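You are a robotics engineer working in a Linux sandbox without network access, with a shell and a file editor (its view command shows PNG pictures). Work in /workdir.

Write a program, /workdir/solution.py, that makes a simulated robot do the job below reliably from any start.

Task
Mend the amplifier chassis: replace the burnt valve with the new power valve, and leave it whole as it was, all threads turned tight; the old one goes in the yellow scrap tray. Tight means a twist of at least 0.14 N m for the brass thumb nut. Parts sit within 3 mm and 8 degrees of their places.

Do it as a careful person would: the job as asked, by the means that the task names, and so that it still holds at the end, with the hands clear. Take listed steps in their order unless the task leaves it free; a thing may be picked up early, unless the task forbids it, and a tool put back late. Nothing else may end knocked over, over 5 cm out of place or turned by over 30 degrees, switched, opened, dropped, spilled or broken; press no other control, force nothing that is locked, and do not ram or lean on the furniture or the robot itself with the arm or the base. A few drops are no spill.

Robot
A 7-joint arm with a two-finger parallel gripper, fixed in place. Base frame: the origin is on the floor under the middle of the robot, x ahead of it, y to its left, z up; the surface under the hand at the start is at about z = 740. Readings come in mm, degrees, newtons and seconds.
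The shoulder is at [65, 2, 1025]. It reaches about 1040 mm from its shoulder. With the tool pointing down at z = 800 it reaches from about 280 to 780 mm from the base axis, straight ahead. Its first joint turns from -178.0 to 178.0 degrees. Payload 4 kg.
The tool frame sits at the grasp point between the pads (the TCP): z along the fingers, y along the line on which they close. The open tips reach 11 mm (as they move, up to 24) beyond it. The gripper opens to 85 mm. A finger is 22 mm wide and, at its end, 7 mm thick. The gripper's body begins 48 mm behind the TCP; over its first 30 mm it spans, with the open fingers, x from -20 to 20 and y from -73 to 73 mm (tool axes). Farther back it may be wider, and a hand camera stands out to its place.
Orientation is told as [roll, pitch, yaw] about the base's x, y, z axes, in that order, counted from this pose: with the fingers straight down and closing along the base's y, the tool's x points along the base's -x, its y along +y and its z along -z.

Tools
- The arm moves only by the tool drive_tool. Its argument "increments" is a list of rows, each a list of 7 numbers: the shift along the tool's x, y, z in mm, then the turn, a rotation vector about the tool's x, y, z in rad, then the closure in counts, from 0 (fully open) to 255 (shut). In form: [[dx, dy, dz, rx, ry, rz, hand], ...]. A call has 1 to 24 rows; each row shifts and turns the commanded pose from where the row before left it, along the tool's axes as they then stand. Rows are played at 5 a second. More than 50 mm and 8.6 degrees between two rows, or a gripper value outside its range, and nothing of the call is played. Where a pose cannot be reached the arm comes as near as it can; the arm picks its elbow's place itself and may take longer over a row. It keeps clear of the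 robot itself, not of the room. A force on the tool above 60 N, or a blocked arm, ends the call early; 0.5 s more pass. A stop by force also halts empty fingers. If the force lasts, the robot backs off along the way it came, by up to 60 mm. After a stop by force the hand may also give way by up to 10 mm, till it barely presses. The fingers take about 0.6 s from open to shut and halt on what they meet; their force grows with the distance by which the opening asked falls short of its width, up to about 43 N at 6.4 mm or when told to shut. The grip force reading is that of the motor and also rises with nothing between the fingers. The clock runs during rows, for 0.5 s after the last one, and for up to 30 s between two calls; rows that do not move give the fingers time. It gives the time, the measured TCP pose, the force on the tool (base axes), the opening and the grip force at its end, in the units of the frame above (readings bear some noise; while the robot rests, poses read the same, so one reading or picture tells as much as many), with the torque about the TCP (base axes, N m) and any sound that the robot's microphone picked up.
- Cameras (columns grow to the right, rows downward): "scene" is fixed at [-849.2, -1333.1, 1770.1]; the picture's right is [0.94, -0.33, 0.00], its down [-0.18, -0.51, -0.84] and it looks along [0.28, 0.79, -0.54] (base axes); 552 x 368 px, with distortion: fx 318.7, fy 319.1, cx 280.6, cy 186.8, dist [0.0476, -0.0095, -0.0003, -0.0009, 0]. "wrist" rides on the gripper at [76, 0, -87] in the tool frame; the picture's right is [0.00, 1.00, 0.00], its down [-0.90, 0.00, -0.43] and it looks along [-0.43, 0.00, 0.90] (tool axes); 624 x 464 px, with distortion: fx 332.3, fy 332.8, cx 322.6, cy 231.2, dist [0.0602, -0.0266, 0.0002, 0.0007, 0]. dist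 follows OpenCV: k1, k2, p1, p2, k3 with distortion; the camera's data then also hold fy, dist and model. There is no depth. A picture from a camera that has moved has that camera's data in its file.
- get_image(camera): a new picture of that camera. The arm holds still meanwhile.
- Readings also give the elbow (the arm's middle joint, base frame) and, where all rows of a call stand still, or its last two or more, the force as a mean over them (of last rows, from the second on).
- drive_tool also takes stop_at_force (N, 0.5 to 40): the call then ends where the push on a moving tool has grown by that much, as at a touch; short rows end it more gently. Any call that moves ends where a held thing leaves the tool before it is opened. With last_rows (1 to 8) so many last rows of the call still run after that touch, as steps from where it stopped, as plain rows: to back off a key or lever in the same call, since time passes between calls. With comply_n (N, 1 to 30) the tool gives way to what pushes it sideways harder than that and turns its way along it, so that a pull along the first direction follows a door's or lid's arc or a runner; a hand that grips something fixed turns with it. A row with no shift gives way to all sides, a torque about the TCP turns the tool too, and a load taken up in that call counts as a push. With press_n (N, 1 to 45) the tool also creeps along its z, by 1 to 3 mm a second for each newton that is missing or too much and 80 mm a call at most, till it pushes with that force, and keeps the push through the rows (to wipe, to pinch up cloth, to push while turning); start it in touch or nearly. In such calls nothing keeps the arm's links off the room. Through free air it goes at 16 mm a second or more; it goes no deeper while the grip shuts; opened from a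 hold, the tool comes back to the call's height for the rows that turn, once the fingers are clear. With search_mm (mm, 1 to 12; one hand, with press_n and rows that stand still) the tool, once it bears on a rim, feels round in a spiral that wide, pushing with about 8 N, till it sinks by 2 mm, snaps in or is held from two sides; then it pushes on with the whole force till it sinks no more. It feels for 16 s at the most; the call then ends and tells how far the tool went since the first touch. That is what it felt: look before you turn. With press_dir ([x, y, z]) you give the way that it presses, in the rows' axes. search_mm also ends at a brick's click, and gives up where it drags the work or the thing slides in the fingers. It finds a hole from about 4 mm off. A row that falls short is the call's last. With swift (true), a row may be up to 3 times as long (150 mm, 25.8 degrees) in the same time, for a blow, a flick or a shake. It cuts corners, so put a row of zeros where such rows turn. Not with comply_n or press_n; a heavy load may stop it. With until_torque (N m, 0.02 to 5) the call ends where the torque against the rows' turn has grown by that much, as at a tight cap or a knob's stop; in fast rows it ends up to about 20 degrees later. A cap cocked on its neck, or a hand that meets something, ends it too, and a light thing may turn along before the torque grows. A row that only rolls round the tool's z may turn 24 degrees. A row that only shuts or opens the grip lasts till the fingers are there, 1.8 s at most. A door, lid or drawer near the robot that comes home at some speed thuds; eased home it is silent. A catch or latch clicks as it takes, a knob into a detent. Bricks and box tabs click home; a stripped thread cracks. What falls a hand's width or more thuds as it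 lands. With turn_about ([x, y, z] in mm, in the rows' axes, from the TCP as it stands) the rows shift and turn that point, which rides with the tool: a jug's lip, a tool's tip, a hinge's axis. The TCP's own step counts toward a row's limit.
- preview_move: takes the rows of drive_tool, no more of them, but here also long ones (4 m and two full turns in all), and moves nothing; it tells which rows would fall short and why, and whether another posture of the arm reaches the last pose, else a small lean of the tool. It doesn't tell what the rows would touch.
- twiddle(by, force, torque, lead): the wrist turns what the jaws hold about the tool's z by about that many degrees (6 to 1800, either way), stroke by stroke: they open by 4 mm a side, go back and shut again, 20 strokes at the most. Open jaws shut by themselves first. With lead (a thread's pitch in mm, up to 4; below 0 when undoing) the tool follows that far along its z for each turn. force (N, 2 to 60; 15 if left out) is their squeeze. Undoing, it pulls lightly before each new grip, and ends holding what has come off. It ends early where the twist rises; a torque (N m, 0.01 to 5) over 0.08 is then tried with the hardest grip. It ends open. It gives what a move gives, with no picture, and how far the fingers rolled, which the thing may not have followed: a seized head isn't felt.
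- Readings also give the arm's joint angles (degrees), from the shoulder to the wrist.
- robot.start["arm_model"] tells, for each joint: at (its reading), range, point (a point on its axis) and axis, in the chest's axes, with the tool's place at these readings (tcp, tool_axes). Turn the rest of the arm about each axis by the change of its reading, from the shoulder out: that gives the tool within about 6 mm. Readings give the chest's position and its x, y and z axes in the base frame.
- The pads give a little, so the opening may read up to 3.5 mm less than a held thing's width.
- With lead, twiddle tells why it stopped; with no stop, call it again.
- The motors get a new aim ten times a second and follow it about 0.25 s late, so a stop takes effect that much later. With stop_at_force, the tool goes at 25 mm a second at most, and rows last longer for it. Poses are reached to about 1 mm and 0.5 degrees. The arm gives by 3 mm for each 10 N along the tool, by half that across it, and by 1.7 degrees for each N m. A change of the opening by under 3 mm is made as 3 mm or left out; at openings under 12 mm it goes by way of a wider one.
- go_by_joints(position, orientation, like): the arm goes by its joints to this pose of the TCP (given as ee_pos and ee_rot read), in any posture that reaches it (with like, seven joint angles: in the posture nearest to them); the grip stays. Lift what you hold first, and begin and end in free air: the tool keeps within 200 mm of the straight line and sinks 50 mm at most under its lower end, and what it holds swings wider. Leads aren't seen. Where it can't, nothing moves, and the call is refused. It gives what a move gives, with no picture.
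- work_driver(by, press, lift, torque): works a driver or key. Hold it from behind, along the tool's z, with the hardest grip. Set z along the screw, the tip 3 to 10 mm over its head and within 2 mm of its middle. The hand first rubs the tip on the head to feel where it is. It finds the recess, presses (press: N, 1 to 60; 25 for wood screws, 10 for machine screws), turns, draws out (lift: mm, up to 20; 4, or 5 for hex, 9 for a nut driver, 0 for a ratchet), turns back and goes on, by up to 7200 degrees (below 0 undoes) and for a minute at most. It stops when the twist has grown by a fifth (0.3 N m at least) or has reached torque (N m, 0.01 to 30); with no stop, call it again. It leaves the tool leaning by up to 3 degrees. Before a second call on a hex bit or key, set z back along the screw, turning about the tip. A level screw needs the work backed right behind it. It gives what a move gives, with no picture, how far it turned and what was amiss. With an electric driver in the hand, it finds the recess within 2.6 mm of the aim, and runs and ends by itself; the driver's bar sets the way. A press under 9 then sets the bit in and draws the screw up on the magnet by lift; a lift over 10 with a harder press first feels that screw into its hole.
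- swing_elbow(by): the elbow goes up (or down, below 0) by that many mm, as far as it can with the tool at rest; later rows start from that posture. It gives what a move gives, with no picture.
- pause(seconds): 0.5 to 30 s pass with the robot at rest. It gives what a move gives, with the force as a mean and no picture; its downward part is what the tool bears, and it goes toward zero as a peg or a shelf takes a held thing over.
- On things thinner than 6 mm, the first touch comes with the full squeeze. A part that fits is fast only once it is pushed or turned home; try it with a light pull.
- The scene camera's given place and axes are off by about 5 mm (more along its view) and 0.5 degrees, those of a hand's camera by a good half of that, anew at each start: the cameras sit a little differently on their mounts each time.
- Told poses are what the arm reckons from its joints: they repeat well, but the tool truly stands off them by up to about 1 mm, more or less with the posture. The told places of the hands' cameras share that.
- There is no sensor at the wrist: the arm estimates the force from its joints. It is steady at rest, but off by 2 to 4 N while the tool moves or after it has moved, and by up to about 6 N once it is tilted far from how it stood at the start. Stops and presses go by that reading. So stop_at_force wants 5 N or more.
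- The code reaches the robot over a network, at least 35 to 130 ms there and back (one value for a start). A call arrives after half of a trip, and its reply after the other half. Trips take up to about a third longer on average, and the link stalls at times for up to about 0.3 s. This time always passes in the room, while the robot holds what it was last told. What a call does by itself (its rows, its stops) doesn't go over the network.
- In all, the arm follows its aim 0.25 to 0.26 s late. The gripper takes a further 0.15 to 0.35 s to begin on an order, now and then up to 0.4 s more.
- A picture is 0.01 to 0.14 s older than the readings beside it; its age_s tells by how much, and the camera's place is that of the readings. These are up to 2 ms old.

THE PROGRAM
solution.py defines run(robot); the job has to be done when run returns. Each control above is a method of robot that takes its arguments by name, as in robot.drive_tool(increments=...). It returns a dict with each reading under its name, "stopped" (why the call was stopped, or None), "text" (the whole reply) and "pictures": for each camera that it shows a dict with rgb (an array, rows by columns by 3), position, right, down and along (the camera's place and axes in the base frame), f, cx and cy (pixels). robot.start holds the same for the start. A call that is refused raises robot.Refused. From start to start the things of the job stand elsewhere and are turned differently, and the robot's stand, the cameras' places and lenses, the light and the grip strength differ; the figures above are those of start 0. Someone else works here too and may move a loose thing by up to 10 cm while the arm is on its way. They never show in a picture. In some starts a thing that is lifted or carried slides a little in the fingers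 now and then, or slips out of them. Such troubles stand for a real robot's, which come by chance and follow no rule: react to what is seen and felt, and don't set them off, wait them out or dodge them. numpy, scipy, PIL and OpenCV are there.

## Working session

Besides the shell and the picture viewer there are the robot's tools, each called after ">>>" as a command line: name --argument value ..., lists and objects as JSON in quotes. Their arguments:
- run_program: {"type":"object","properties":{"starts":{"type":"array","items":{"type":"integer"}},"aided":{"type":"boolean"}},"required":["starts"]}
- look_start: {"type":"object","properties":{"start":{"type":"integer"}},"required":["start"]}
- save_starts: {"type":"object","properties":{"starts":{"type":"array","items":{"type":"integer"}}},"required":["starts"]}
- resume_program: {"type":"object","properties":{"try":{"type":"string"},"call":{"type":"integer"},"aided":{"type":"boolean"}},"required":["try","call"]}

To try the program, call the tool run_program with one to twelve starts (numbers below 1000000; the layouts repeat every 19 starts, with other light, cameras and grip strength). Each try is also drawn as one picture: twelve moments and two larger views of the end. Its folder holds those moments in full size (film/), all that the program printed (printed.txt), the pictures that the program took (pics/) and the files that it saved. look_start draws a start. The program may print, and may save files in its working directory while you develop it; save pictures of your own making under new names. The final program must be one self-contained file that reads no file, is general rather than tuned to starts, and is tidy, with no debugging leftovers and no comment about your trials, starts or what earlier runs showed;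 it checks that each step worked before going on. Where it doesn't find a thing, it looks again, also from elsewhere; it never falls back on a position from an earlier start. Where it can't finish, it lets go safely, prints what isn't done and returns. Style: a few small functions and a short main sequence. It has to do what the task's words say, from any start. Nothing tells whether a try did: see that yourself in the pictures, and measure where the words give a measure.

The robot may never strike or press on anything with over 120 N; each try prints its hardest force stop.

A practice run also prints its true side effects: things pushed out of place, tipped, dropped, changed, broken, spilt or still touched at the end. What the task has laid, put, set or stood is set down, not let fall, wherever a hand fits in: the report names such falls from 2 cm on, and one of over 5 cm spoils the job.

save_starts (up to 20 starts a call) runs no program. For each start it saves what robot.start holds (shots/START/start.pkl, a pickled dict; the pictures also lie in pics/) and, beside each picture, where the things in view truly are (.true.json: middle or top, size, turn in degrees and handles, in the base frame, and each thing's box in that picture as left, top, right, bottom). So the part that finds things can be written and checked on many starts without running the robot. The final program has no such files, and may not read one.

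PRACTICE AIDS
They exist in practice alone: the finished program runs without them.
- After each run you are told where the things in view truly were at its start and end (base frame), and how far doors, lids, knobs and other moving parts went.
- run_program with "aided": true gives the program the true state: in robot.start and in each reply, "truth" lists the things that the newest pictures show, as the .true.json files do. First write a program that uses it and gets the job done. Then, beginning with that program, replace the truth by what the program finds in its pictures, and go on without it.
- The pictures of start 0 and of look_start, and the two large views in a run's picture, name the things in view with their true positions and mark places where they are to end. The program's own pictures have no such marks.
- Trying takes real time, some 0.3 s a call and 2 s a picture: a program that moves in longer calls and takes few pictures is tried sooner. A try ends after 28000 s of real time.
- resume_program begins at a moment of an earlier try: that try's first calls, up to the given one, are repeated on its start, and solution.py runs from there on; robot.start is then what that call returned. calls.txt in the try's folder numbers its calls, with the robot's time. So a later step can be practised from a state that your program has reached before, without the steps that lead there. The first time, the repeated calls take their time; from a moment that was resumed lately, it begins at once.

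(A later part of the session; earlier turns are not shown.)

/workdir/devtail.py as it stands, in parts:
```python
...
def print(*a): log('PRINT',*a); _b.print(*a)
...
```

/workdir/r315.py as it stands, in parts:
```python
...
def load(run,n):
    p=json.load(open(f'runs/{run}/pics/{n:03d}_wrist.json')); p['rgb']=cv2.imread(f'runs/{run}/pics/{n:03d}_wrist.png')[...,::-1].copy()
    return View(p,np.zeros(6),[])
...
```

View /workdir/runs/040_start343/film.png

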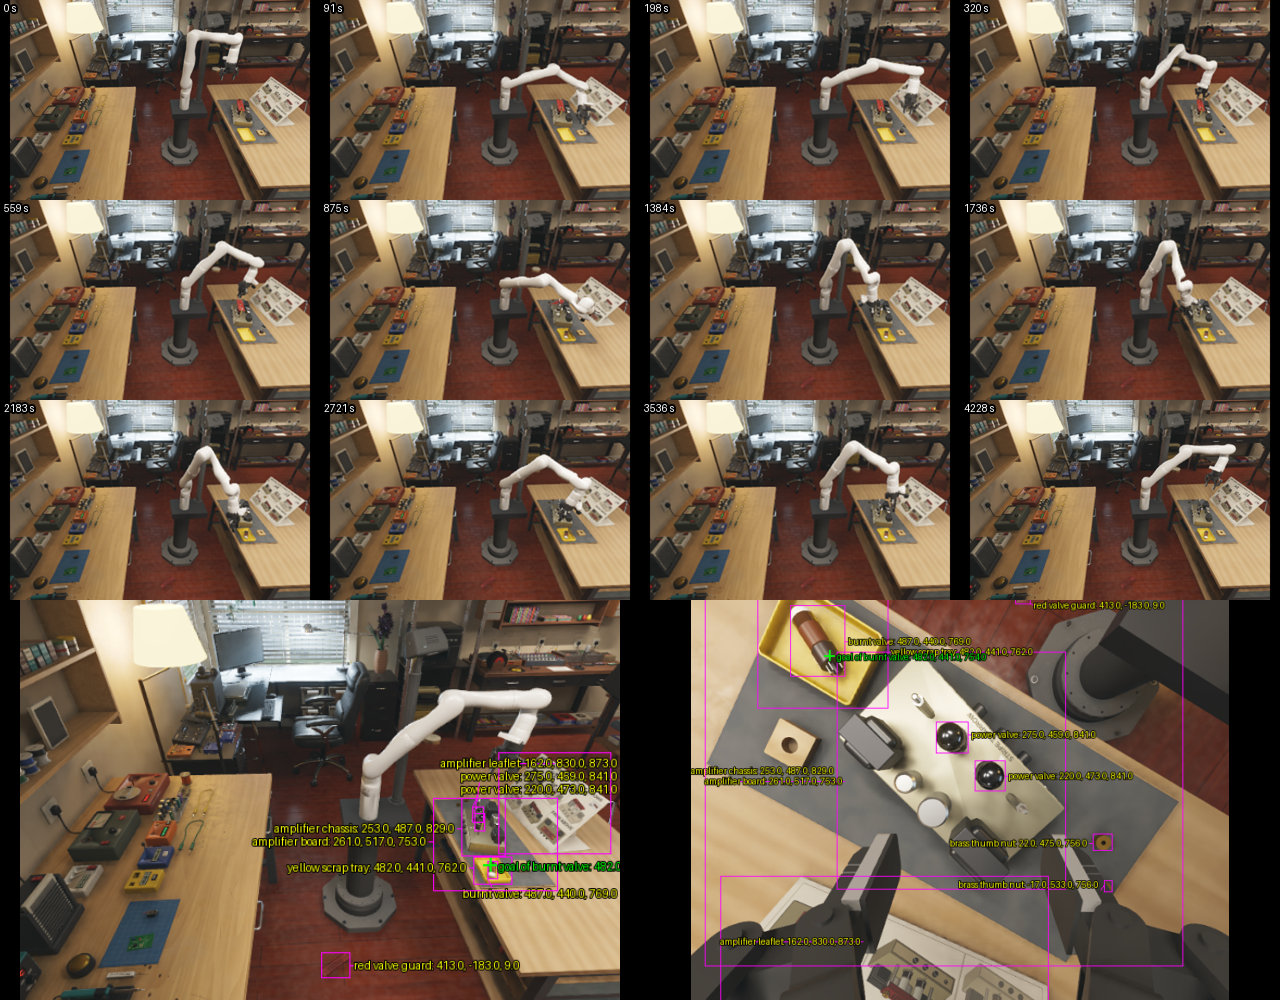

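```bash
cd /workdir && wc -l src/* && grep -n "guard" src/*.py | head -120
```

```text
  131 src/10_base.py
  127 src/20_hand.py
  210 src/25_parts.py
  281 src/30_view.py
  262 src/40_arm.py
  253 src/50_find.py
  257 src/60_handle.py
  354 src/70_job.py
 1875 total
src/25_parts.py:19:# Nut and guard have their origin in their top face. A valve has it under its base, z up, the stripe toward -y.
src/25_parts.py:22:USUAL = {"guard": np.eye(4), "nut": np.eye(4), "valve": LYING}
src/25_parts.py:23:RESTING = {"guard": GUARD_HEIGHT, "nut": NUT_HEIGHT, "valve": 15.1}
src/25_parts.py:24:WIDTH = {"guard": 46, "nut": 21, "valve": 28}
src/25_parts.py:25:OPENING = {"guard": 59, "nut": 34, "valve": 36}
src/25_parts.py:26:GRIP_HEIGHT = {"guard": 7, "nut": 13}
src/25_parts.py:27:POINTS = {"guard": box_points((-84, -23, -GUARD_HEIGHT), (84, 23, 0), 12),
src/25_parts.py:91:              "chassis": chassis_solids, "guard": partial(part_solids, "guard", 0),
src/25_parts.py:126:        return self.on_chassis(0, GUARD_TOP) if name == "guard" else self.on_chassis(STUDS[name], NUT_TOP)
src/25_parts.py:163:def guard_outline(eye):
src/30_view.py:246:GUARD = Kind("guard", guard_outline, [(red, lambda x, y: band(x, y, 84, 23, -9, 0) - band(x, y, 84, 23, 2, 12))],
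src/30_view.py:265:PARTS = {"guard": GUARD, "new valve": SPARE, "burnt valve": BURNT, **dict.fromkeys(STUDS, NUT)}
src/50_find.py:107:    bench["guard"] = bench.seat("guard")
src/50_find.py:110:    bench.update({name: bench.seat(name) for name in ("guard", *STUDS)})
src/50_find.py:202:    leeway = (3, 3, 0, 0, 0, 0 if is_upright(pose) and name != "guard" else 3)
src/60_handle.py:6:    """The hand straight over a nut or the guard."""
src/60_handle.py:23:    A guard on its back stays so, unless it can be leant well past standing on its end to tip onto its feet.
src/60_handle.py:28:    if kind == "guard" and tilt_of(held) < min(115 - most, 65):
src/60_handle.py:38:    tipping = 84 * (np.sign(pose[0, 0]) - pose[0, 0]) * np.sign(pose[2, 0]) if kind == "guard" else 0
src/60_handle.py:45:    if kind == "guard":
src/60_handle.py:133:    leeway = {"nut": (0.5, 0.5, 4, 0, 0, 0), "guard": (2, 2, 3, 1.5, 1.5, 1), "valve": (2, 2, 3, 1.5, 1.5, 1.5)}
src/60_handle.py:190:    """Level poses (cost, pose) where a kind of part lies free: on the mat or, for the guard, at need beside it."""
src/60_handle.py:193:        beside, risk = kind == "guard" and abs(x) > 303, hazard(bench, x, y) * (60 if kind == "nut" else 8)
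src/60_handle.py:207:    lies = shift(z=GUARD_HEIGHT) if kind == "guard" and tilt_of(rest) < 90 else rest
src/60_handle.py:225:def sparing_guard(arm, spots):
src/60_handle.py:226:    """The spots for a nut, dearer where they take the best place from the guard."""
src/60_handle.py:227:    grasp = min(guard_grasps(arm.bench), key=cost_of)[1]
src/60_handle.py:228:    wanted = islice(free_spots(arm, "guard", arm.bench["guard"] @ grasp, inv(grasp), 0), 60)
src/60_handle.py:229:    kept = [solid for _, pose in sorted(wanted, key=cost_of)[:1] for solid in part_solids("guard", 0, pose)]
src/60_handle.py:237:        if arm.load in STUDS and arm.bench.is_mounted("guard"):
src/60_handle.py:238:            spots = sparing_guard(arm, spots)
src/60_handle.py:249:    """See to it that a nut or the guard, unless it is mounted, lies level where grasps(bench) can take it."""
src/70_job.py:178:# ---------------------------------------------------------------- guard and nuts
src/70_job.py:180:def guard_grasps(bench):
src/70_job.py:181:    grasps = top_grasp("guard", 0), top_grasp("guard", 180)
src/70_job.py:182:    return [(min(posture([bench.seat("guard") @ grasp])[0], 50), grasp) for grasp in grasps]
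src/70_job.py:185:def remove_guard(arm):
src/70_job.py:186:    if arm.bench.is_mounted("guard"):
src/70_job.py:187:        take(arm, "guard", [(cost, raised(grasp, -9)) for cost, grasp in guard_grasps(arm.bench)])
src/70_job.py:189:    lay_out(arm, "guard", guard_grasps)
src/70_job.py:190:    if arm.bench.is_mounted("guard"):
src/70_job.py:191:        raise Failed("the guard is still on its studs")
src/70_job.py:194:def fit_guard(arm):
src/70_job.py:196:    lay_out(arm, "guard", guard_grasps)
src/70_job.py:197:    if not bench.is_mounted("guard"):
src/70_job.py:198:        take(arm, "guard", guard_grasps(bench))
src/70_job.py:199:        seat = hover(arm, [(yaw, bench.seat("guard") @ turn("z", yaw)) for yaw in (0, 180)], 45)
src/70_job.py:203:            raise Failed("the guard does not go onto its studs")
src/70_job.py:293:    """See that the guard lies on its posts with both nuts right down on it."""
src/70_job.py:294:    seat = arm.bench.seat("guard")
src/70_job.py:296:    guard, quality = fit_pose([view], guard_outline, [seat], (3, 3, 0, 0, 0, 3))
src/70_job.py:298:        nut = guard @ shift(x, 0, NUT_HEIGHT)
src/70_job.py:300:            raise Failed(f"the {name} does not sit on the guard")
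src/70_job.py:317:                    arm.grip(OPENING["guard"])
src/70_job.py:337:             ("take off the guard", remove_guard),
src/70_job.py:342:             ("put the guard back", fit_guard),
```

```bash
cd /workdir && sed -n 178,235p src/70_job.py && sed -n 300,330p src/70_job.py && cat src/60_handle.py
```

```text
# ---------------------------------------------------------------- guard and nuts

def guard_grasps(bench):
    grasps = top_grasp("guard", 0), top_grasp("guard", 180)
    return [(min(posture([bench.seat("guard") @ grasp])[0], 50), grasp) for grasp in grasps]


def remove_guard(arm):
    if arm.bench.is_mounted("guard"):
        take(arm, "guard", [(cost, raised(grasp, -9)) for cost, grasp in guard_grasps(arm.bench)])
        park(arm)
    lay_out(arm, "guard", guard_grasps)
    if arm.bench.is_mounted("guard"):
        raise Failed("the guard is still on its studs")


def fit_guard(arm):
    bench = arm.bench
    lay_out(arm, "guard", guard_grasps)
    if not bench.is_mounted("guard"):
        take(arm, "guard", guard_grasps(bench))
        seat = hover(arm, [(yaw, bench.seat("guard") @ turn("z", yaw)) for yaw in (0, 180)], 45)
        check_load(arm)
        if not lower(arm, seat, 22, 2.5):
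            arm.move(raised(arm.pose, 30), 5)
            raise Failed("the guard does not go onto its studs")
        arm.release()


def turning_grasp(bench, name, sense):
    """The grasp of a nut from which the wrist has a whole swing left in that sense."""
    return top_grasp(name, outward(bench.seat(name)) - 60 * sense - yaw_of(bench[name]))


def nut_grasps(name, bench):
    return [(abs(off) / 40, turn("z", off) @ turning_grasp(bench, name, 1)) for off in range(-180, 180, 15)]


def unscrew(arm, name):
    """Turn a nut up its stud till it comes off in the fingers."""
    bench = arm.bench
    reach_for(arm, name, [(0, turning_grasp(bench, name, -1))])
    while bench[name][2, 3] < NUT_TOP + THREAD - PITCH:
        arm.spin(-1)
        bench[name] = raised(bench[name], PITCH * SWING / 360)
    if not any("come off" in arm.twiddle(-720) for _ in range(2)):
        arm.grip(OPENING["nut"])
        arm.draw_back()
        raise Failed(f"the {name} does not come off")
    arm.opening = 0
    arm.hold(name, arm.pose @ inv(top_grasp(name, 0)))
    lift(arm)


def remove_nut(arm, name):
    """Undo a nut and park it; one that falls out of reach may have to wait till the chassis is open."""
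    if arm.bench.is_mounted(name):
        unscrew(arm, name)
            raise Failed(f"the {name} does not sit on the guard")


# ---------------------------------------------------------------- the job

def attempt(arm, step):
    """Do a step; if it fails, look where the chassis is now, free the hand and go on from the state reached."""
    for arm.whim in (0, 0, 2, 4, 6, 8):
        try:
            put_by(arm)
            return step(arm)
        except (Failed, arm.robot.Refused) as failure:
            print(f"Trouble: {failure}.")
        if step is not survey:
            with suppress(Failed, arm.robot.Refused):
                find_chassis(arm)
                if not arm.load:
                    arm.grip(OPENING["guard"])
    raise Failed("the step keeps failing")


def hands_clear(arm):
    """Set down what is held, where it is if there is no better place, and go up."""
    with suppress(Failed, arm.robot.Refused):
        put_by(arm)
    if arm.load:
        arm.move(raised(arm.pose, TABLE - lowest(arm.load, arm.carried)), 5, stop_at_force=7)
        arm.release()
    arm.go_up()
    arm.move(raised(arm.pose, 40))



# ---------------------------------------------------------------- ways to hold a part

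def top_grasp(name, yaw):
    """The hand straight over a nut or the guard."""
    return shift(z=GRIP_HEIGHT[kind_of(name)]) @ hand(yaw)


def valve_grasp(along, side, lean):
    """The hand on a valve: that far up, the camera that far round from the stripe, leaning off the valve's axis."""
    return shift(z=along) @ hand(90 + side, -lean) @ shift(z=-15)


def stands_up(grasp):
    """Whether a valve in this grasp can be set upright with the hand well over the bench."""
    return grasp[2, 2] < -0.55 and grasp[2, 0] < 0 and grasp[2, 3] > 40


def set_down(name, held, most=80):
    """A held part's pose over a floor at the origin, as near to how it usually lies as the hand can lean.

    A guard on its back stays so, unless it can be leant well past standing on its end to tip onto its feet.
    """
    kind, up = kind_of(name), held[:3, 2]
    if kind == "valve":
        up = unit(up * up[2] - (0, 0, 1))
    if kind == "guard" and tilt_of(held) < min(115 - most, 65):
        up, most = -up, 90
    leans = np.linspace(min(most, np.degrees(np.arccos(np.clip(-up[2], -1, 1)))), 0, 14)
    axis = unit(np.cross(up, (0, 0, -1)))
    ups = Rotation.from_rotvec(-leans[:, None] * axis, degrees=True).apply((0, 0, -1))
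    part = (place(held, POINTS[kind]) @ ups.T).min(axis=0)
    fingers = (hand_points(OPENING[kind] - 4) @ ups.T).min(axis=0) - 1.5
    best = np.argmax(np.minimum(fingers - part, -5))
    pose = DOWN @ twist(np.r_[0, 0, 0, leans[best] * axis]) @ held
    x, y, _ = place(pose, POINTS[kind]).mean(axis=0)
    tipping = 84 * (np.sign(pose[0, 0]) - pose[0, 0]) * np.sign(pose[2, 0]) if kind == "guard" else 0
    return shift(-x - tipping, -y, -min(part[best], fingers[best])) @ pose


def grip_lines(kind):
    """Where the fingers can close on a part, in its frame: (cost, point, direction)."""
    across = circle(0, 0, 0, 1, 28)[:14]
    if kind == "guard":
        return [(abs(x) / 30 + 2 * way[2], (x, 0, -8.5), way) for x in range(-72, 73, 18) for way in np.eye(3)[1:]]
    if kind == "nut":
        return [(0, (0, 0, -4.5), way) for way in across] + [(2, (0, 0, -6.5), np.eye(3)[2])]
    return [(abs(along - 46) / 10, (0, 0, along), way) for along in (10, 32, 38, 44, 50, 56, 62) for way in across]


def pinches(name, pose):
    """Tool poses (cost, pose) that close on a part where it lies, as deep as its floor lets the fingers go."""
    kind = kind_of(name)
    fingers, tip, floor = hand_points(WIDTH[kind]), fingertip(WIDTH[kind]), lowest(name, pose) + 1.2
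    offsets = (0, -6, 6) if kind == "nut" else (0,)
    for (cost, point, way), flip in product(grip_lines(kind), (1, -1)):
        point, y = place(pose, point), flip * pose[:3, :3] @ way
        if abs(y[2]) > 0.46:
            continue
        z, over = unit(y * y[2] - (0, 0, 1)), shift(*point)
        over[:3, :3] = np.c_[np.cross(y, z), y, z]
        for lean, off in product((0, -12, 12, -25, 25, -37, 37, -47, 47, -58, 58), offsets):
            tool = over @ turn("y", lean) @ shift(off, 0, -10 - abs(lean) / 7.5)
            tool = raised(tool, max(0, floor - place(tool, fingers)[:, 2].min()))
            x, _, depth = place(inv(tool), point)
            if abs(x) < 9.5 and depth < tip - 1.5 and place(inv(tool) @ pose, POINTS[kind])[:, 2].min() > -44:
                yield cost + abs(off) / 3 + 4 * abs(y[2]) + (lean / 50) ** 2 + max(0, depth - tip + 6) / 2, tool


def loose_grasps(name, pose):
    """Grasps (cost, tool pose in the part's frame) of a part that lies anyhow; the cheap ones can set it right."""
    for cost, tool in pinches(name, pose):
        grasp = inv(pose) @ tool
        if name == "new valve":
            yield cost + (((180 - tilt_of(grasp)) / 50) ** 2 if stands_up(grasp) else 10), grasp
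        else:
            yield cost + askew(name, set_down(name, inv(grasp))) / 8, grasp


# ---------------------------------------------------------------- taking and setting down

def plan_grasp(arm, name, grasps):
    """Open the fingers for a part; gives the way to the best of the grasps (cost, tool pose in its frame), or None."""
    part = arm.bench[name]
    arm.grip(OPENING[kind_of(name)])
    return arm.choose([(cost, [part @ grasp @ BACK, part @ grasp]) for cost, grasp in grasps], 1.5, name)


def reach_for(arm, name, grasps):
    """Bring the open fingers round a part, making sure on the way that it is still there."""
    bench = arm.bench
    poses = plan_grasp(arm, name, grasps)
    if poses is None:
        raise Missing(f"the {name} is out of reach")
    grasp = inv(bench[name]) @ poses[1]
    arm.travel(*poses)
    first = sight(arm.look(), name, bench[name])
    arm.settle(between(first @ grasp, first @ grasp @ BACK, 0.7))
    bench[name] = sight(arm.look(), name, first)
    if gap(first, bench[name])[0] > 3:
        raise Failed(f"the {name} has moved")
    if arm.move(bench[name] @ grasp, 5, stop_at_force=10) and gap(arm.pose, bench[name] @ grasp)[0] > 3:
        arm.draw_back()
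        raise Failed(f"the fingers met something on their way to the {name}")


def take(arm, name, grasps):
    """Grip a part and lift it straight off its place."""
    reach_for(arm, name, grasps)
    opened = arm.opening
    width = np.ptp(place(inv(arm.pose) @ arm.bench[name], POINTS[kind_of(name)])[:, 1])
    arm.grip(0)
    if not -7 < arm.width - width < 2.5:
        arm.grip(opened)
        arm.draw_back()
        raise Failed(f"the {name} is not between the fingers")
    arm.hold(name, arm.bench[name])
    lift(arm)


def lift(arm):
    name, start = arm.load, arm.aim
    if arm.move(raised(start, 25), 4, stop_at_force=38):
        arm.move(start, 4, stop_at_force=10)
        arm.release()
        raise Failed(f"the {name} does not come free")


def check_load(arm):
    """Measure how the upright load sits in the fingers, down which it may have slid; gives the view."""
    view, name = arm.look(), arm.load
    leeway = {"nut": (0.5, 0.5, 4, 0, 0, 0), "guard": (2, 2, 3, 1.5, 1.5, 1), "valve": (2, 2, 3, 1.5, 1.5, 1.5)}
    guesses = [raised(arm.carried, -slid) for slid in range(0, 25, 6)]
    pose, quality = fit_pose([view], PARTS[name].outline, guesses, leeway[kind_of(name)])
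    if quality < 0.5:
        raise Failed(f"the {name} is not seen in the fingers")
    arm.hold(name, pose)
    return view


def hover(arm, places, height=40, room=0.5):
    """Carry the load to that height over the best of the places (cost, pose); gives that place."""
    tools = [(cost, arm.carrying(pose)) for cost, pose in places]
    poses = arm.choose([(cost, [raised(tool, height), tool, tool @ BACK]) for cost, tool in tools], room)
    if poses is None:
        raise Blocked(f"no place for the {arm.load} is in reach")
    arm.travel(*poses)
    return poses[1] @ arm.held


def height_over(arm, seat):
    return arm.carried[2, 3] - seat[2, 3]


def put_down(arm, places):
    """Set the load down on the best of the places."""
    seat = hover(arm, places, 30, 4.5)
    for _ in range(3):
        arm.move(arm.carrying(raised(seat, -5)), 4, stop_at_force=7)
        if height_over(arm, seat) < 6:
            break
    if height_over(arm, seat) > 20:
        raise Failed(f"something is in the way of the {arm.load}")
    arm.release()


def touch_down(arm, seat, start):
    """Lower the load from a height over its seat until it touches."""
    arm.settle(arm.carrying(raised(seat, start)))
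    arm.move(arm.carrying(raised(seat, -3)), 2, stop_at_force=7)


def lower(arm, seat, start, enough):
    """Lower the load onto its seat, feeling for the way in if it stops short; tells if it is in."""
    touch_down(arm, seat, start)
    if height_over(arm, seat) > enough:
        arm.press(10, search_mm=3)
    return height_over(arm, seat) <= enough


def hazard(bench, x, y):
    """The share of the ground round a place on the board that is off the table or, less bad, close to things."""
    around = np.vstack([circle(x, y, 0, radius, 24) for radius in range(30, 180, 30)])
    close = np.any([solid.aside(place(bench["board"], around)) < 25 for solid in bench.things(floor=MAT)], axis=0)
    return np.mean(np.where(around[:, 1] < -180, 1, 0.3 * close))


def open_places(bench, kind):
    """Level poses (cost, pose) where a kind of part lies free: on the mat or, for the guard, at need beside it."""
    plan, things = place(USUAL[kind], POINTS[kind]) * (1, 1, 0), bench.things(floor=MAT)
    for y, x in product(range(-110, 111, 20), range(-380, 381, 20)):
        beside, risk = kind == "guard" and abs(x) > 303, hazard(bench, x, y) * (60 if kind == "nut" else 8)
        for yaw in range(0, 360, 30):
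            along, across, _ = np.abs(place(flat(x, y, yaw), plan)).T
            inside = min(150 - across.max(), min(along.min() - 316, 430 - along.max()) if beside else 305 - along.max())
            spot = bench["board"] @ flat(x, y, yaw, beside * (TABLE - MAT))
            room = min(inside, clearance(spot, plan, things)) if inside > 4 else 0
            if room > 4:
                far = max(0, norm(spot[:2, 3] - SHOULDER[:2]) - 550)
                yield risk + far / 50 + (40 - room) / 10 + max(0, 10 - room) + 4 * beside, spot


def free_spots(arm, name, tool, held, most):
    """Poses (cost, pose) to which a part is soon carried from this tool pose, first those where it can be retaken."""
    kind, rest, awkward = kind_of(name), set_down(name, held, most), []
    lies = shift(z=GUARD_HEIGHT) if kind == "guard" and tilt_of(rest) < 90 else rest
    again = sorted(loose_grasps(name, lies), key=cost_of)[:2 if askew(name, lies) < 8 else 16]
    costs, spots = zip(*open_places(arm.bench, kind), (np.inf, tool))
    start, ends = (tool @ held)[:3, 3], (np.array(spots) @ rest)[:, :3, 3]
    crossing = arm.bench.buried(np.r_[start[:2], PLATE - 5], ends * (1, 1, 0) + (0, 0, PLATE - 5), name)
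    turns = np.array([gap(tool, spot @ rest @ inv(held))[1] for spot in spots])
    ways = norm(ends[:, :2] - start[:2], axis=1)
    costs = costs + ways / 100 + 5 * (ways < 30) + crossing / 40 + turns / 100 + 1.5 * (turns > 50)
    for i in np.argsort(costs)[:-1]:
        if np.isfinite(arm.effort(spots[i] @ rest @ inv(held), kind)):
            efforts = [cost - again[0][0] + arm.effort(spots[i] @ lies @ grasp, kind) for cost, grasp in again]
            if np.isfinite(efforts).any():
                yield costs[i] + min(efforts), spots[i] @ rest
            else:
                awkward.append((costs[i] + 30, spots[i] @ rest))
    yield from awkward


def sparing_guard(arm, spots):
    """The spots for a nut, dearer where they take the best place from the guard."""
    grasp = min(guard_grasps(arm.bench), key=cost_of)[1]
    wanted = islice(free_spots(arm, "guard", arm.bench["guard"] @ grasp, inv(grasp), 0), 60)
    kept = [solid for _, pose in sorted(wanted, key=cost_of)[:1] for solid in part_solids("guard", 0, pose)]
    return [(cost - min(20, clearance(spot, POINTS["nut"], kept)), spot) for cost, spot in spots]


def park(arm):
    """Set the load down on a free place, with the hand leaning less if it has to."""
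    for most in (80, 66, 45, 20):
        spots = islice(free_spots(arm, arm.load, arm.pose, arm.held, most), 250)
        if arm.load in STUDS and arm.bench.is_mounted("guard"):
            spots = sparing_guard(arm, spots)
        with suppress(Blocked):
            return put_down(arm, spots)
    raise Failed(f"there is no room for the {arm.load}")


def lies_ready(name, pose):
    return askew(name, pose) < 1 and lowest(name, pose) < MAT + 2


def lay_out(arm, name, grasps):
    """See to it that a nut or the guard, unless it is mounted, lies level where grasps(bench) can take it."""
    bench = arm.bench
    for _ in range(5):
        locate(arm, name)
        if bench.is_mounted(name) or lies_ready(name, bench[name]) and plan_grasp(arm, name, grasps(bench)):
            return
        take(arm, name, loose_grasps(name, bench[name]))
        park(arm)
    raise Failed(f"the {name} could not be laid the right way up")
```

```bash
cd /workdir && cat src/40_arm.py
```

```text
# ---------------------------------------------------------------- moving the arm

def hand(yaw, tilt=0.0):
    """The hand with its camera looking along yaw; a tilt above 0 leans it so that the camera comes up."""
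    return turn("z", yaw) @ turn("y", tilt) @ DOWN


def outward(pose):
    return bearing(pose[:3, 3] - SHOULDER)


def viewpoint(target, distance, yaw, slant):
    """The tool pose that shows the target a little above the picture's middle, clear of the fingers."""
    return shift(*target) @ hand(yaw, -slant) @ inv(CAMERA @ turn("y", 8) @ shift(z=distance))


def unlike(a, b):
    """How far two postures differ, leaving out turns of two joints in line that cancel."""
    d = a - b
    return max(abs(d[0] - d[2]), abs(d[0]) / 3, abs(d[1]), abs(d[4] + d[6]), abs(d[4]) / 2, abs(d[5]))


def higher(q):
    """Two postures that lead up from this one: the shoulder raised, then the hand upright high over the bench."""
    roll = np.clip(q[6] + q[4] * np.cos(np.radians(q[5])), -165, 165)
    ways = [q - (0, 14, 0, 0, 0, 0, 0), np.array([min(outward(tool_pose(q)), 50), 15, 0, 75, 0, 90, roll])]
    return [angles if mast_room(angles) > 0 else q for angles in ways]


class Arm:
    """The robot, what it holds, and moves that keep clear of the things on the bench."""

    def __init__(self, robot, bench):
        self.robot, self.state, self.bench = robot, robot.start, bench
        self.aim, self.opening = self.pose, self.width
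        self.mount = np.zeros(6)
        self.load = self.held = None
        self.whim, self.dice = 0, np.random.default_rng(0)

    @property
    def pose(self):
        pose = shift(*self.state["ee_pos"])
        pose[:3, :3] = Rotation.from_euler("xyz", self.state["ee_rot"], degrees=True).as_matrix()
        return pose @ DOWN

    @property
    def width(self):
        return self.state["gripper_width"]

    @property
    def joints(self):
        return np.array(self.state["joint angles"])

    @property
    def carried(self):
        return self.pose @ self.held

    def carrying(self, pose):
        """The tool pose that brings the load to this pose."""
        return pose @ inv(self.held)

    def note(self, reply):
        self.state = reply
        far, turned = gap(self.aim, self.pose)
        stopped = reply["stopped"] or ""
        if stopped or far > 8 or turned > 4:
            self.aim = self.pose
        if self.load and ("left the tool" in stopped or self.width < 7):
            name, self.load = self.load, None
            self.bench[name] = self.bench.rest(name, self.carried)
            raise Failed(f"the {name} slipped out of the fingers")
        return stopped

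    def row(self, step=np.eye(4), opening=None):
        turned = Rotation.from_matrix(step[:3, :3]).as_rotvec()
        opening = min(self.opening if opening is None else opening, OPEN)
        return [*step[:3, 3].tolist(), *turned.tolist(), round(255 * (1 - opening / OPEN))]

    def move(self, pose, step=35, **options):
        """Go in a straight line; tells why it stopped early, if it did."""
        way = steps_between(self.aim, pose, step)
        for part in (way[i:i + 25] for i in range(0, len(way) - 1, 24)):
            rows, self.aim = [self.row(inv(a) @ b) for a, b in zip(part, part[1:])], part[-1]
            stopped = self.note(self.robot.drive_tool(increments=rows, **options))
            if stopped:
                return stopped
        return ""

    def settle(self, pose):
        """Go to a near pose in free air exactly: a move by joints leaves no error from earlier rows."""
        self.move(pose, 15)
        self.by_joints(pose, self.joints, 0)

    def press(self, force, **options):
        """Push straight down with that force, then rest where the push has led; tells what was felt and heard."""
        down = (-self.pose[2, :3]).tolist()
        reply = self.robot.drive_tool(increments=[self.row()] * 8, press_n=force, press_dir=down, **options)
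        self.note(reply)
        self.by_joints(self.pose, self.joints, 0)
        return reply["text"]

    def spin(self, sense):
        """Turn a nut by one swing of the wrist (sense 1 tightens, -1 undoes), following its thread."""
        roll, lead = turn("z", sense * SWING / 10), shift(z=sense * PITCH * SWING / 360)
        rows = [self.row(step, 0) for step in [np.eye(4)] + [roll] * 10]
        rows += [self.row(step) for step in [np.eye(4), lead] + [inv(roll)] * 10]
        self.aim = self.aim @ lead
        if self.note(self.robot.drive_tool(increments=rows)):
            raise Failed("the hand was stopped while it turned a nut")

    def twiddle(self, by, **options):
        stopped = self.note(self.robot.twiddle(by=by, lead=PITCH * np.sign(by).item(), force=25, **options))
        self.aim = self.pose
        return stopped

    def grip(self, opening):
        self.opening = opening
        self.note(self.robot.drive_tool(increments=[self.row()] * 2))

    def hold(self, name, pose):
        self.bench.pop(name, None)
        self.load, self.held = name, inv(self.pose) @ pose

    def release(self):
        """Open a little and leave the load where it is."""
        self.bench[self.load], self.load = self.carried, None
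        self.grip(self.width + 9)
        self.draw_back()

    def draw_back(self):
        self.move(self.aim @ BACK, 15)

    def look(self, past_load=False):
        """Take a picture, with the fingers blanked out, and the load too if that is not to be seen."""
        picture = self.robot.get_image(camera="wrist")["pictures"]["wrist"]
        blinds = [list(product(*zip(low, high))) for low, high in finger_boxes(self.width)]
        blinds += self.load_points() if past_load else []
        return View(picture, self.mount, [place(self.pose, points) for points in blinds])

    def load_points(self):
        return [place(self.held, POINTS[kind_of(self.load)])] if self.load else []

    def points(self):
        return np.vstack([hand_points(round(self.width)), *self.load_points()])

    def is_free(self, poses, points, room, but=None):
        solids = self.bench.solids(but)
        return all(clearance(pose, points, solids) >= room for pose in poses)

    def room(self, pose):
        return clearance(pose, self.points(), self.bench.solids())

    def rise(self, pose):
        return max(0, CLEAR_HEIGHT - place(pose, self.points())[:, 2].min())

    def gate(self, pose):
        """The pose over everything from which this one is reached in a straight line; None if there is none."""
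        points, here, rise = self.points(), self.room(pose) - 0.5, self.rise(pose)
        inward = unit((SHOULDER - pose[:3, 3]) * (1, 1, 0))
        for room, back in product((8, 3), (0, 40, 80, 130, 180, 240)):
            gate = raised(shift(*back * inward) @ pose, rise)
            way = steps_between(gate, pose, 2.5 * room)
            if np.isfinite(posture(way)[0]) and self.is_free(way, points, min(room, here)):
                return gate
        return None

    def effort(self, tool, kind):
        """How hard it is to bring the fingers, open for a kind of thing, to this pose; inf if it can't be done."""
        way, fingers, things = [tool @ BACK, tool], hand_points(OPENING[kind]), self.bench.things()
        strain = posture(way)[0]
        return strain if np.isfinite(strain) and all(clearance(pose, fingers, things) > 4 for pose in way) else np.inf

    def choose(self, options, room, but=None):
        """Of the options (cost, tool poses in turn), the poses of the cheapest that is in reach and leaves room.

        With a whim above 0 the costs are blurred by that much, so that a step that keeps failing is done another way.
        """
        ranked = []
        for cost, poses in options:
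            strain, q = posture(poses)
            if np.isfinite(cost + strain):
                cost += strain + np.abs(q[0] - self.joints).max() / 200 + self.whim * self.dice.random()
                ranked.append((cost, len(ranked), poses))
        bare, things = hand_points(round(self.width) + (9 if self.load else 0)), self.bench.things(but)
        best, least = None, np.inf
        for cost, _, poses in sorted(ranked):
            if cost < least and self.is_free(poses[::-1], bare, 0.1, but):
                way = [poses[0]] + [pose for a, b in zip(poses, poses[1:]) for pose in steps_between(a, b, 12)[1:]]
                near = min(clearance(pose, bare, things) for pose in way)
                cost += 0.6 * max(0, 6 - near)
                if cost < least and min(near, self.room(poses[0])) >= room and self.gate(poses[0]) is not None:
                    best, least = poses, cost
        return best

    def goes_straight(self, pose, q):
        """Whether a straight move to the pose is free and leaves the arm near the posture q, as no big turn does."""
        strain, angles = posture(steps_between(self.pose, pose))
        room = min(8, self.room(self.pose) - 1, self.room(pose) - 1)
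        return (np.isfinite(strain) and room > 2 and gap(self.pose, pose)[1] < 55
                and max(unlike(angles[0], self.joints), unlike(angles[-1], q)) < 45
                and self.is_free(steps_between(self.pose, pose, 2 * room, room), self.points(), room))

    def travel(self, *poses):
        """Go to the first pose, over everything if need be, in a posture that also serves for the others."""
        pose = poses[0]
        if not self.goes_straight(pose, posture(poses)[1][0]):
            enter = self.gate(pose)
            if enter is None:
                raise Blocked("there is no way to the next pose")
            self.go_up()
            q = posture([enter, *poses])[1][0]
            if self.goes_straight(enter, q):
                self.move(enter)
            if gap(self.pose, enter)[0] > 5 or gap(self.pose, enter)[1] > 3:
                self.swing(enter, q)
        if max(gap(self.pose, pose)) > 1.5:
            self.move(pose)
        if gap(self.pose, pose)[0] > 6 or gap(self.pose, pose)[1] > 4:
            raise Failed("the arm fell short of its pose")

    def go_up(self):
        gate = self.gate(self.pose)
        if self.rise(self.pose) > 3:
            self.move(raised(self.pose, self.rise(self.pose)) if gate is None else gate)

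    def swing(self, pose, q):
        """Go by the joints, by way of higher postures if the direct way is too low or refused; else go straight."""
        for detour in range(3):
            stops = [self.joints, *higher(self.joints)[:detour], *higher(q)[:detour][::-1], q]
            way = [tool_pose(angles) for a, b in zip(stops, stops[1:]) for angles in np.linspace(a, b, 16)]
            if (self.is_free(way, self.points(), min(14, self.room(way[0]) - 1))
                    and all(self.by_joints(tool_pose(angles), angles) for angles in stops[1:-1])
                    and self.by_joints(pose, q)):
                return
        if not self.is_free(steps_between(self.pose, pose), self.points(), 8) or self.move(pose):
            raise Blocked("there is no way to the next pose")

    def by_joints(self, pose, q, splits=2):
        angles = Rotation.from_matrix((pose @ DOWN)[:3, :3]).as_euler("xyz", degrees=True)
        try:
            reply = self.robot.go_by_joints(position=pose[:3, 3].tolist(), orientation=angles.tolist(), like=q.tolist())
        except self.robot.Refused:
            half = (self.joints + q) / 2
            return splits > 0 and all(self.by_joints(*leg, splits - 1) for leg in ((tool_pose(half), half), (pose, q)))
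        self.aim = pose
        self.note(reply)
        return True

    def view_of(self, target, distance, slant=0, yaw=None):
        """Look at a point from about that far, that much off the vertical, and along that yaw if one is given."""
        sights = list(product(range(0, 360, 15), range(-20, 51, 10), (0.85, 1, 1.25)))
        poses = np.array([viewpoint(target, distance * scale, along, off) for along, off, scale in sights])
        hidden = self.bench.buried(target, (poses @ CAMERA)[:, :3, 3])
        costs = [abs(off - slant) / 8 + 3 * abs(scale - 1) + (0 if yaw is None else abs(wrap(along - yaw)) / 20)
                 for along, off, scale in sights]
        poses = self.choose(zip(costs + hidden / 15, poses[:, None]), 15)
        if poses is None:
            raise Blocked("there is no place to look from")
        self.travel(*poses)
        return self.look(past_load=True)
```

```bash
cd /workdir && awk '$2>650 && $2<1250' runs/040_start343/calls.txt | awk '{printf "%s:%s:%s  ", $1,$2,$4} END{print ""}' | sed 's/get_image/I/g; s/drive_tool/D/g; s/go_by_joints/J/g; s/preview_move/P/g' | fold -w 200; ls runs/040_start343/pics | head -5; ls runs/040_start343/film; cat runs/040_start343/pics/010_wrist.json
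```

```text
209:651.6:J  210:653.1:J  211:653.9:D  212:654.1:I  213:656.0:D  214:663.4:J  215:665.1:D  216:667.5:D  217:669.4:D  218:670.9:D  219:672.8:D  220:673.0:I  221:675.4:D  222:675.5:I  223:682.5:D  224:6
95.9:J  225:696.9:D  226:697.1:I  227:698.8:D  228:698.9:I  229:700.1:D  230:701.2:D  231:702.6:D  232:718.4:J  233:719.4:D  234:719.6:I  235:720.7:D  236:721.6:J  237:721.7:I  238:724.1:D  239:725.6:
D  240:727.6:D  241:729.2:D  242:733.0:J  243:733.2:I  244:746.2:J  245:746.3:I  246:753.9:J  247:754.1:I  248:756.9:D  249:761.8:J  250:762.8:D  251:763.0:I  252:764.5:D  253:768.7:J  254:769.6:D  25
5:769.7:I  256:776.1:D  257:779.5:J  258:780.5:D  259:780.7:I  260:787.4:D  261:789.5:D  262:789.6:I  263:790.9:D  264:791.8:J  265:791.9:I  266:794.4:D  267:795.9:D  268:797.9:D  269:804.9:D  270:809
.5:J  271:811.2:D  272:814.0:D  273:815.2:D  274:816.7:D  275:819.0:D  276:830.4:J  277:831.6:D  278:831.8:I  279:836.3:D  280:838.4:D  281:853.2:J  282:854.7:D  283:854.8:I  284:856.1:D  285:857.0:J 
 286:857.1:I  287:859.4:D  288:860.9:D  289:862.9:D  290:866.1:D  291:867.1:J  292:869.3:J  293:871.1:J  294:873.9:J  295:875.4:J  296:876.8:D  297:877.0:I  298:883.8:D  299:884.0:I  300:886.3:D  301:
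887.2:J  302:890.3:D  303:891.8:D  304:893.2:D  305:895.3:D  306:899.8:J  307:900.9:D  308:901.1:I  309:902.1:I  310:903.3:D  311:904.4:D  312:905.5:D  313:905.7:I  314:906.9:D  315:907.8:J  316:907.9
:I  317:910.2:D  318:911.7:D  319:913.7:D  320:915.5:D  321:924.1:J  322:932.4:J  323:933.7:D  324:933.8:I  325:935.7:D  326:936.5:J  327:938.5:D  328:940.8:D  329:941.7:J  330:941.9:I  331:943.0:D  3
32:943.8:J  333:945.1:D  334:946.5:D  335:948.9:D  336:949.0:I  337:960.1:J  338:961.1:D  339:961.2:I  340:966.2:D  341:966.4:I  342:970.5:J  343:971.7:D  344:971.9:I  345:977.3:D  346:978.4:D  347:97
9.5:D  348:982.9:J  349:984.4:D  350:984.5:I  351:985.7:D  352:986.6:J  353:986.8:I  354:989.1:D  355:991.1:D  356:993.1:D  357:995.1:D  358:997.3:D  359:998.1:D  360:998.3:I  361:999.6:D  362:1000.5:
J  363:1003.7:D  364:1021.0:D  365:1021.9:J  366:1023.9:D  367:1025.4:D  368:1027.3:D  369:1027.4:I  370:1034.7:J  371:1035.0:I  372:1045.8:J  373:1046.0:I  374:1054.8:J  375:1055.0:I  376:1061.5:J  3
77:1063.8:D  378:1064.0:I  379:1076.2:J  380:1076.4:I  381:1084.5:J  382:1085.5:D  383:1085.7:I  384:1090.7:D  385:1090.9:I  386:1113.8:D  387:1114.0:I  388:1118.2:D  389:1118.3:I  390:1141.1:D  391:1
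141.2:I  392:1146.5:D  393:1146.6:I  394:1168.8:D  395:1179.7:J  396:1179.9:I  397:1186.8:D  398:1187.0:I  399:1190.5:D  400:1190.7:I  401:1212.1:D  402:1212.3:I  403:1215.9:D  404:1216.1:I  405:1231.
7:D  406:1231.8:I  407:1236.1:D  408:1236.2:I  
000_scene.json
000_scene.png
000_wrist.json
000_wrist.png
001_wrist.json
00_0s.png
01_91s.png
02_198s.png
03_320s.png
04_559s.png
05_875s.png
06_1384s.png
07_1736s.png
08_2183s.png
09_2721s.png
10_3536s.png
11_4228s.pngcat: runs/040_start343/pics/010_wrist.json: No such file or directory
```

```bash
cd /workdir && ls runs/040_start343/pics | grep png | tr '\n' ' ' | cut -c1-2500; echo; cat runs/040_start343/pics/001_wrist.json; grep -c get_image runs/040_start343/calls.txt; grep get_image runs/040_start343/calls.txt | awk '{print NR, $1, $2}' | awk '$3>860 && $3<1100' | tr '\n' ';'
```

```text
000_scene.png 000_wrist.png 001_wrist.png 004_wrist.png 006_wrist.png 009_wrist.png 011_wrist.png 014_wrist.png 016_wrist.png 019_wrist.png 021_wrist.png 025_wrist.png 030_wrist.png 034_wrist.png 038_wrist.png 049_wrist.png 062_wrist.png 073_wrist.png 074_wrist.png 075_wrist.png 077_wrist.png 082_wrist.png 087_wrist.png 092_wrist.png 096_wrist.png 099_wrist.png 1000_wrist.png 1002_wrist.png 1004_wrist.png 1006_wrist.png 1008_wrist.png 1012_wrist.png 1016_wrist.png 1020_wrist.png 1023_wrist.png 1025_wrist.png 1027_wrist.png 1030_wrist.png 1034_wrist.png 1038_wrist.png 1040_wrist.png 1043_wrist.png 1046_wrist.png 1048_wrist.png 1050_wrist.png 1053_wrist.png 1057_wrist.png 105_wrist.png 1060_wrist.png 1062_wrist.png 1065_wrist.png 1069_wrist.png 1073_wrist.png 1077_wrist.png 1079_wrist.png 1083_wrist.png 1086_wrist.png 1090_wrist.png 1094_wrist.png 1098_wrist.png 1102_wrist.png 1106_wrist.png 1111_wrist.png 1113_wrist.png 1115_wrist.png 1117_wrist.png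 1119_wrist.png 1123_wrist.png 1125_wrist.png 1127_wrist.png 1131_wrist.png 1133_wrist.png 1135_wrist.png 1137_wrist.png 1139_wrist.png 1142_wrist.png 1144_wrist.png 1146_wrist.png 1159_wrist.png 1163_wrist.png 117_wrist.png 127_wrist.png 128_wrist.png 133_wrist.png 137_wrist.png 160_wrist.png 165_wrist.png 168_wrist.png 186_wrist.png 190_wrist.png 192_wrist.png 195_wrist.png 198_wrist.png 212_wrist.png 218_wrist.png 221_wrist.png 233_wrist.png 236_wrist.png 239_wrist.png 243_wrist.png 246_wrist.png 255_wrist.png 264_wrist.png 266_wrist.png 270_wrist.png 273_wrist.png 279_wrist.png 282_wrist.png 288_wrist.png 291_wrist.png 293_wrist.png 297_wrist.png 301_wrist.png 305_wrist.png 309_wrist.png 312_wrist.png 326_wrist.png 331_wrist.png 334_wrist.png 348_wrist.png 350_wrist.png 359_wrist.png 360_wrist.png 364_wrist.png 367_wrist.png 377_wrist.png 383_wrist.png 389_wrist.png 392_wrist.png 394_wrist.png 397_wrist.png 404_wrist.png 407_wrist.png 414_wrist.png 423_wrist.png 426_wrist.png 428_wrist.png 430_wrist.png 433_wrist.png 435_wrist.png 438_wrist.png 441_wrist.png 443_wrist.png 445_wrist.png 447_wrist.png 449_wrist.png 453_wrist.png 455_wrist.png 457_wrist.png 459_wrist.png 461_wrist.png 464_wrist.png 466_wrist.png 469_wrist.png 471_wrist.png 473_wrist.png 475_wrist.png 477_wrist.png 482_wrist.png 486_wrist.png 488_wrist.png 490_wrist.png 492_wrist.png 494_wrist.png 496_wrist.png 498_wrist.png 502_wrist.png 507_wrist.png 511_wrist.png 513_wrist.png 515_wrist.png 518_wrist.png 520_wrist.png 522_wrist.png 527_wrist.p

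{"position": [162.0, 292.4, 1241.8], "right": [-0.0003, 1.0, -0.0011], "down": [0.9026, 0.0007, 0.4307], "along": [0.4307, -0.0009, -0.9026], "f": 332.3, "cx": 322.6, "cy": 231.2, "fy": 332.8, "dist": [0.0602, -0.0266, 0.0002, 0.0007, 0], "model": "radial", "age_s": 0.104}330
65 297 877.0;66 299 884.0;67 308 901.1;68 309 902.1;69 313 905.7;70 316 907.9;71 324 933.8;72 330 941.9;73 336 949.0;74 339 961.2;75 341 966.4;76 344 971.9;77 350 984.5;78 353 986.8;79 360 998.3;80 369 1027.4;81 371 1035.0;82 373 1046.0;83 375 1055.0;84 378 1064.0;85 380 1076.4;86 383 1085.7;87 385 1090.9;
```

```bash
cd /workdir && cat > /tmp/sheet343.py <<'EOF'
import glob, os, json, cv2, numpy as np
d='runs/040_start343/pics'
fs=sorted([f for f in glob.glob(d+'/*_wrist.png')], key=lambda f:int(os.path.basename(f).split('_')[0]))
fs=fs[1:]
calls=[l.split() for l in open('runs/040_start343/calls.txt') if 'get_image' in l]
ims=[]
for i in range(72,84):
    im=cv2.imread(fs[i]); j=json.load(open(fs[i][:-3]+'json'))
    print(i+1, calls[i][:2], os.path.basename(fs[i]), j['position'], j['along'], j['right'])
    cv2.putText(im,f"call {calls[i][0]} t={calls[i][1]}",(5,22),0,0.7,(0,255,255),2)
    ims.append(cv2.resize(im,(468,348)))
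cv2.imwrite('/tmp/s343.png',np.vstack([np.hstack(ims[k:k+4]) for k in range(0,12,4)]))
EOF
python3 /tmp/sheet343.py
```

```text
73 ['336', '949.0'] 389_wrist.png [157.1, 389.7, 1012.3] [0.6452, 0.369, -0.669] [-0.4984, 0.8669, -0.0024]
74 ['339', '961.2'] 392_wrist.png [330.3, 363.4, 979.5] [-0.369, 0.6422, -0.6718] [-0.8664, -0.4992, -0.0013]
75 ['341', '966.4'] 394_wrist.png [276.6, 313.4, 1007.1] [-0.0032, 0.7459, -0.666] [-1.0, -0.0009, 0.0038]
76 ['344', '971.9'] 397_wrist.png [44.2, 556.5, 1016.4] [-0.1355, -0.0032, -0.9908] [-0.0035, -1.0, 0.0037]
77 ['350', '984.5'] 404_wrist.png [82.1, 488.8, 915.0] [-0.209, 0.3734, -0.9038] [-0.8705, -0.4923, -0.0022]
78 ['353', '986.8'] 407_wrist.png [81.0, 488.9, 899.3] [-0.2092, 0.3747, -0.9032] [-0.8702, -0.4927, -0.0028]
79 ['360', '998.3'] 414_wrist.png [323.5, 444.6, 1031.5] [-0.4161, 0.1134, -0.9023] [-0.2697, -0.9629, 0.0033]
80 ['369', '1027.4'] 423_wrist.png [248.7, 465.3, 1134.0] [-0.0965, 0.0977, -0.9905] [-0.7062, -0.708, -0.0011]
81 ['371', '1035.0'] 426_wrist.png [249.4, 465.3, 1281.0] [-0.1195, -0.0693, -0.9904] [0.4992, -0.8665, 0.0003]
82 ['373', '1046.0'] 428_wrist.png [177.0, 507.5, 1274.3] [0.2658, -0.1586, -0.9509] [0.5044, 0.8634, -0.0029]
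83 ['375', '1055.0'] 430_wrist.png [249.5, 466.5, 1365.4] [-0.0369, -0.1361, -0.99] [0.9649, -0.2627, 0.0001]
84 ['378', '1064.0'] 433_wrist.png [256.7, 427.5, 1149.6] [0.1241, -0.0657, -0.9902] [0.4986, 0.8668, 0.005]
```

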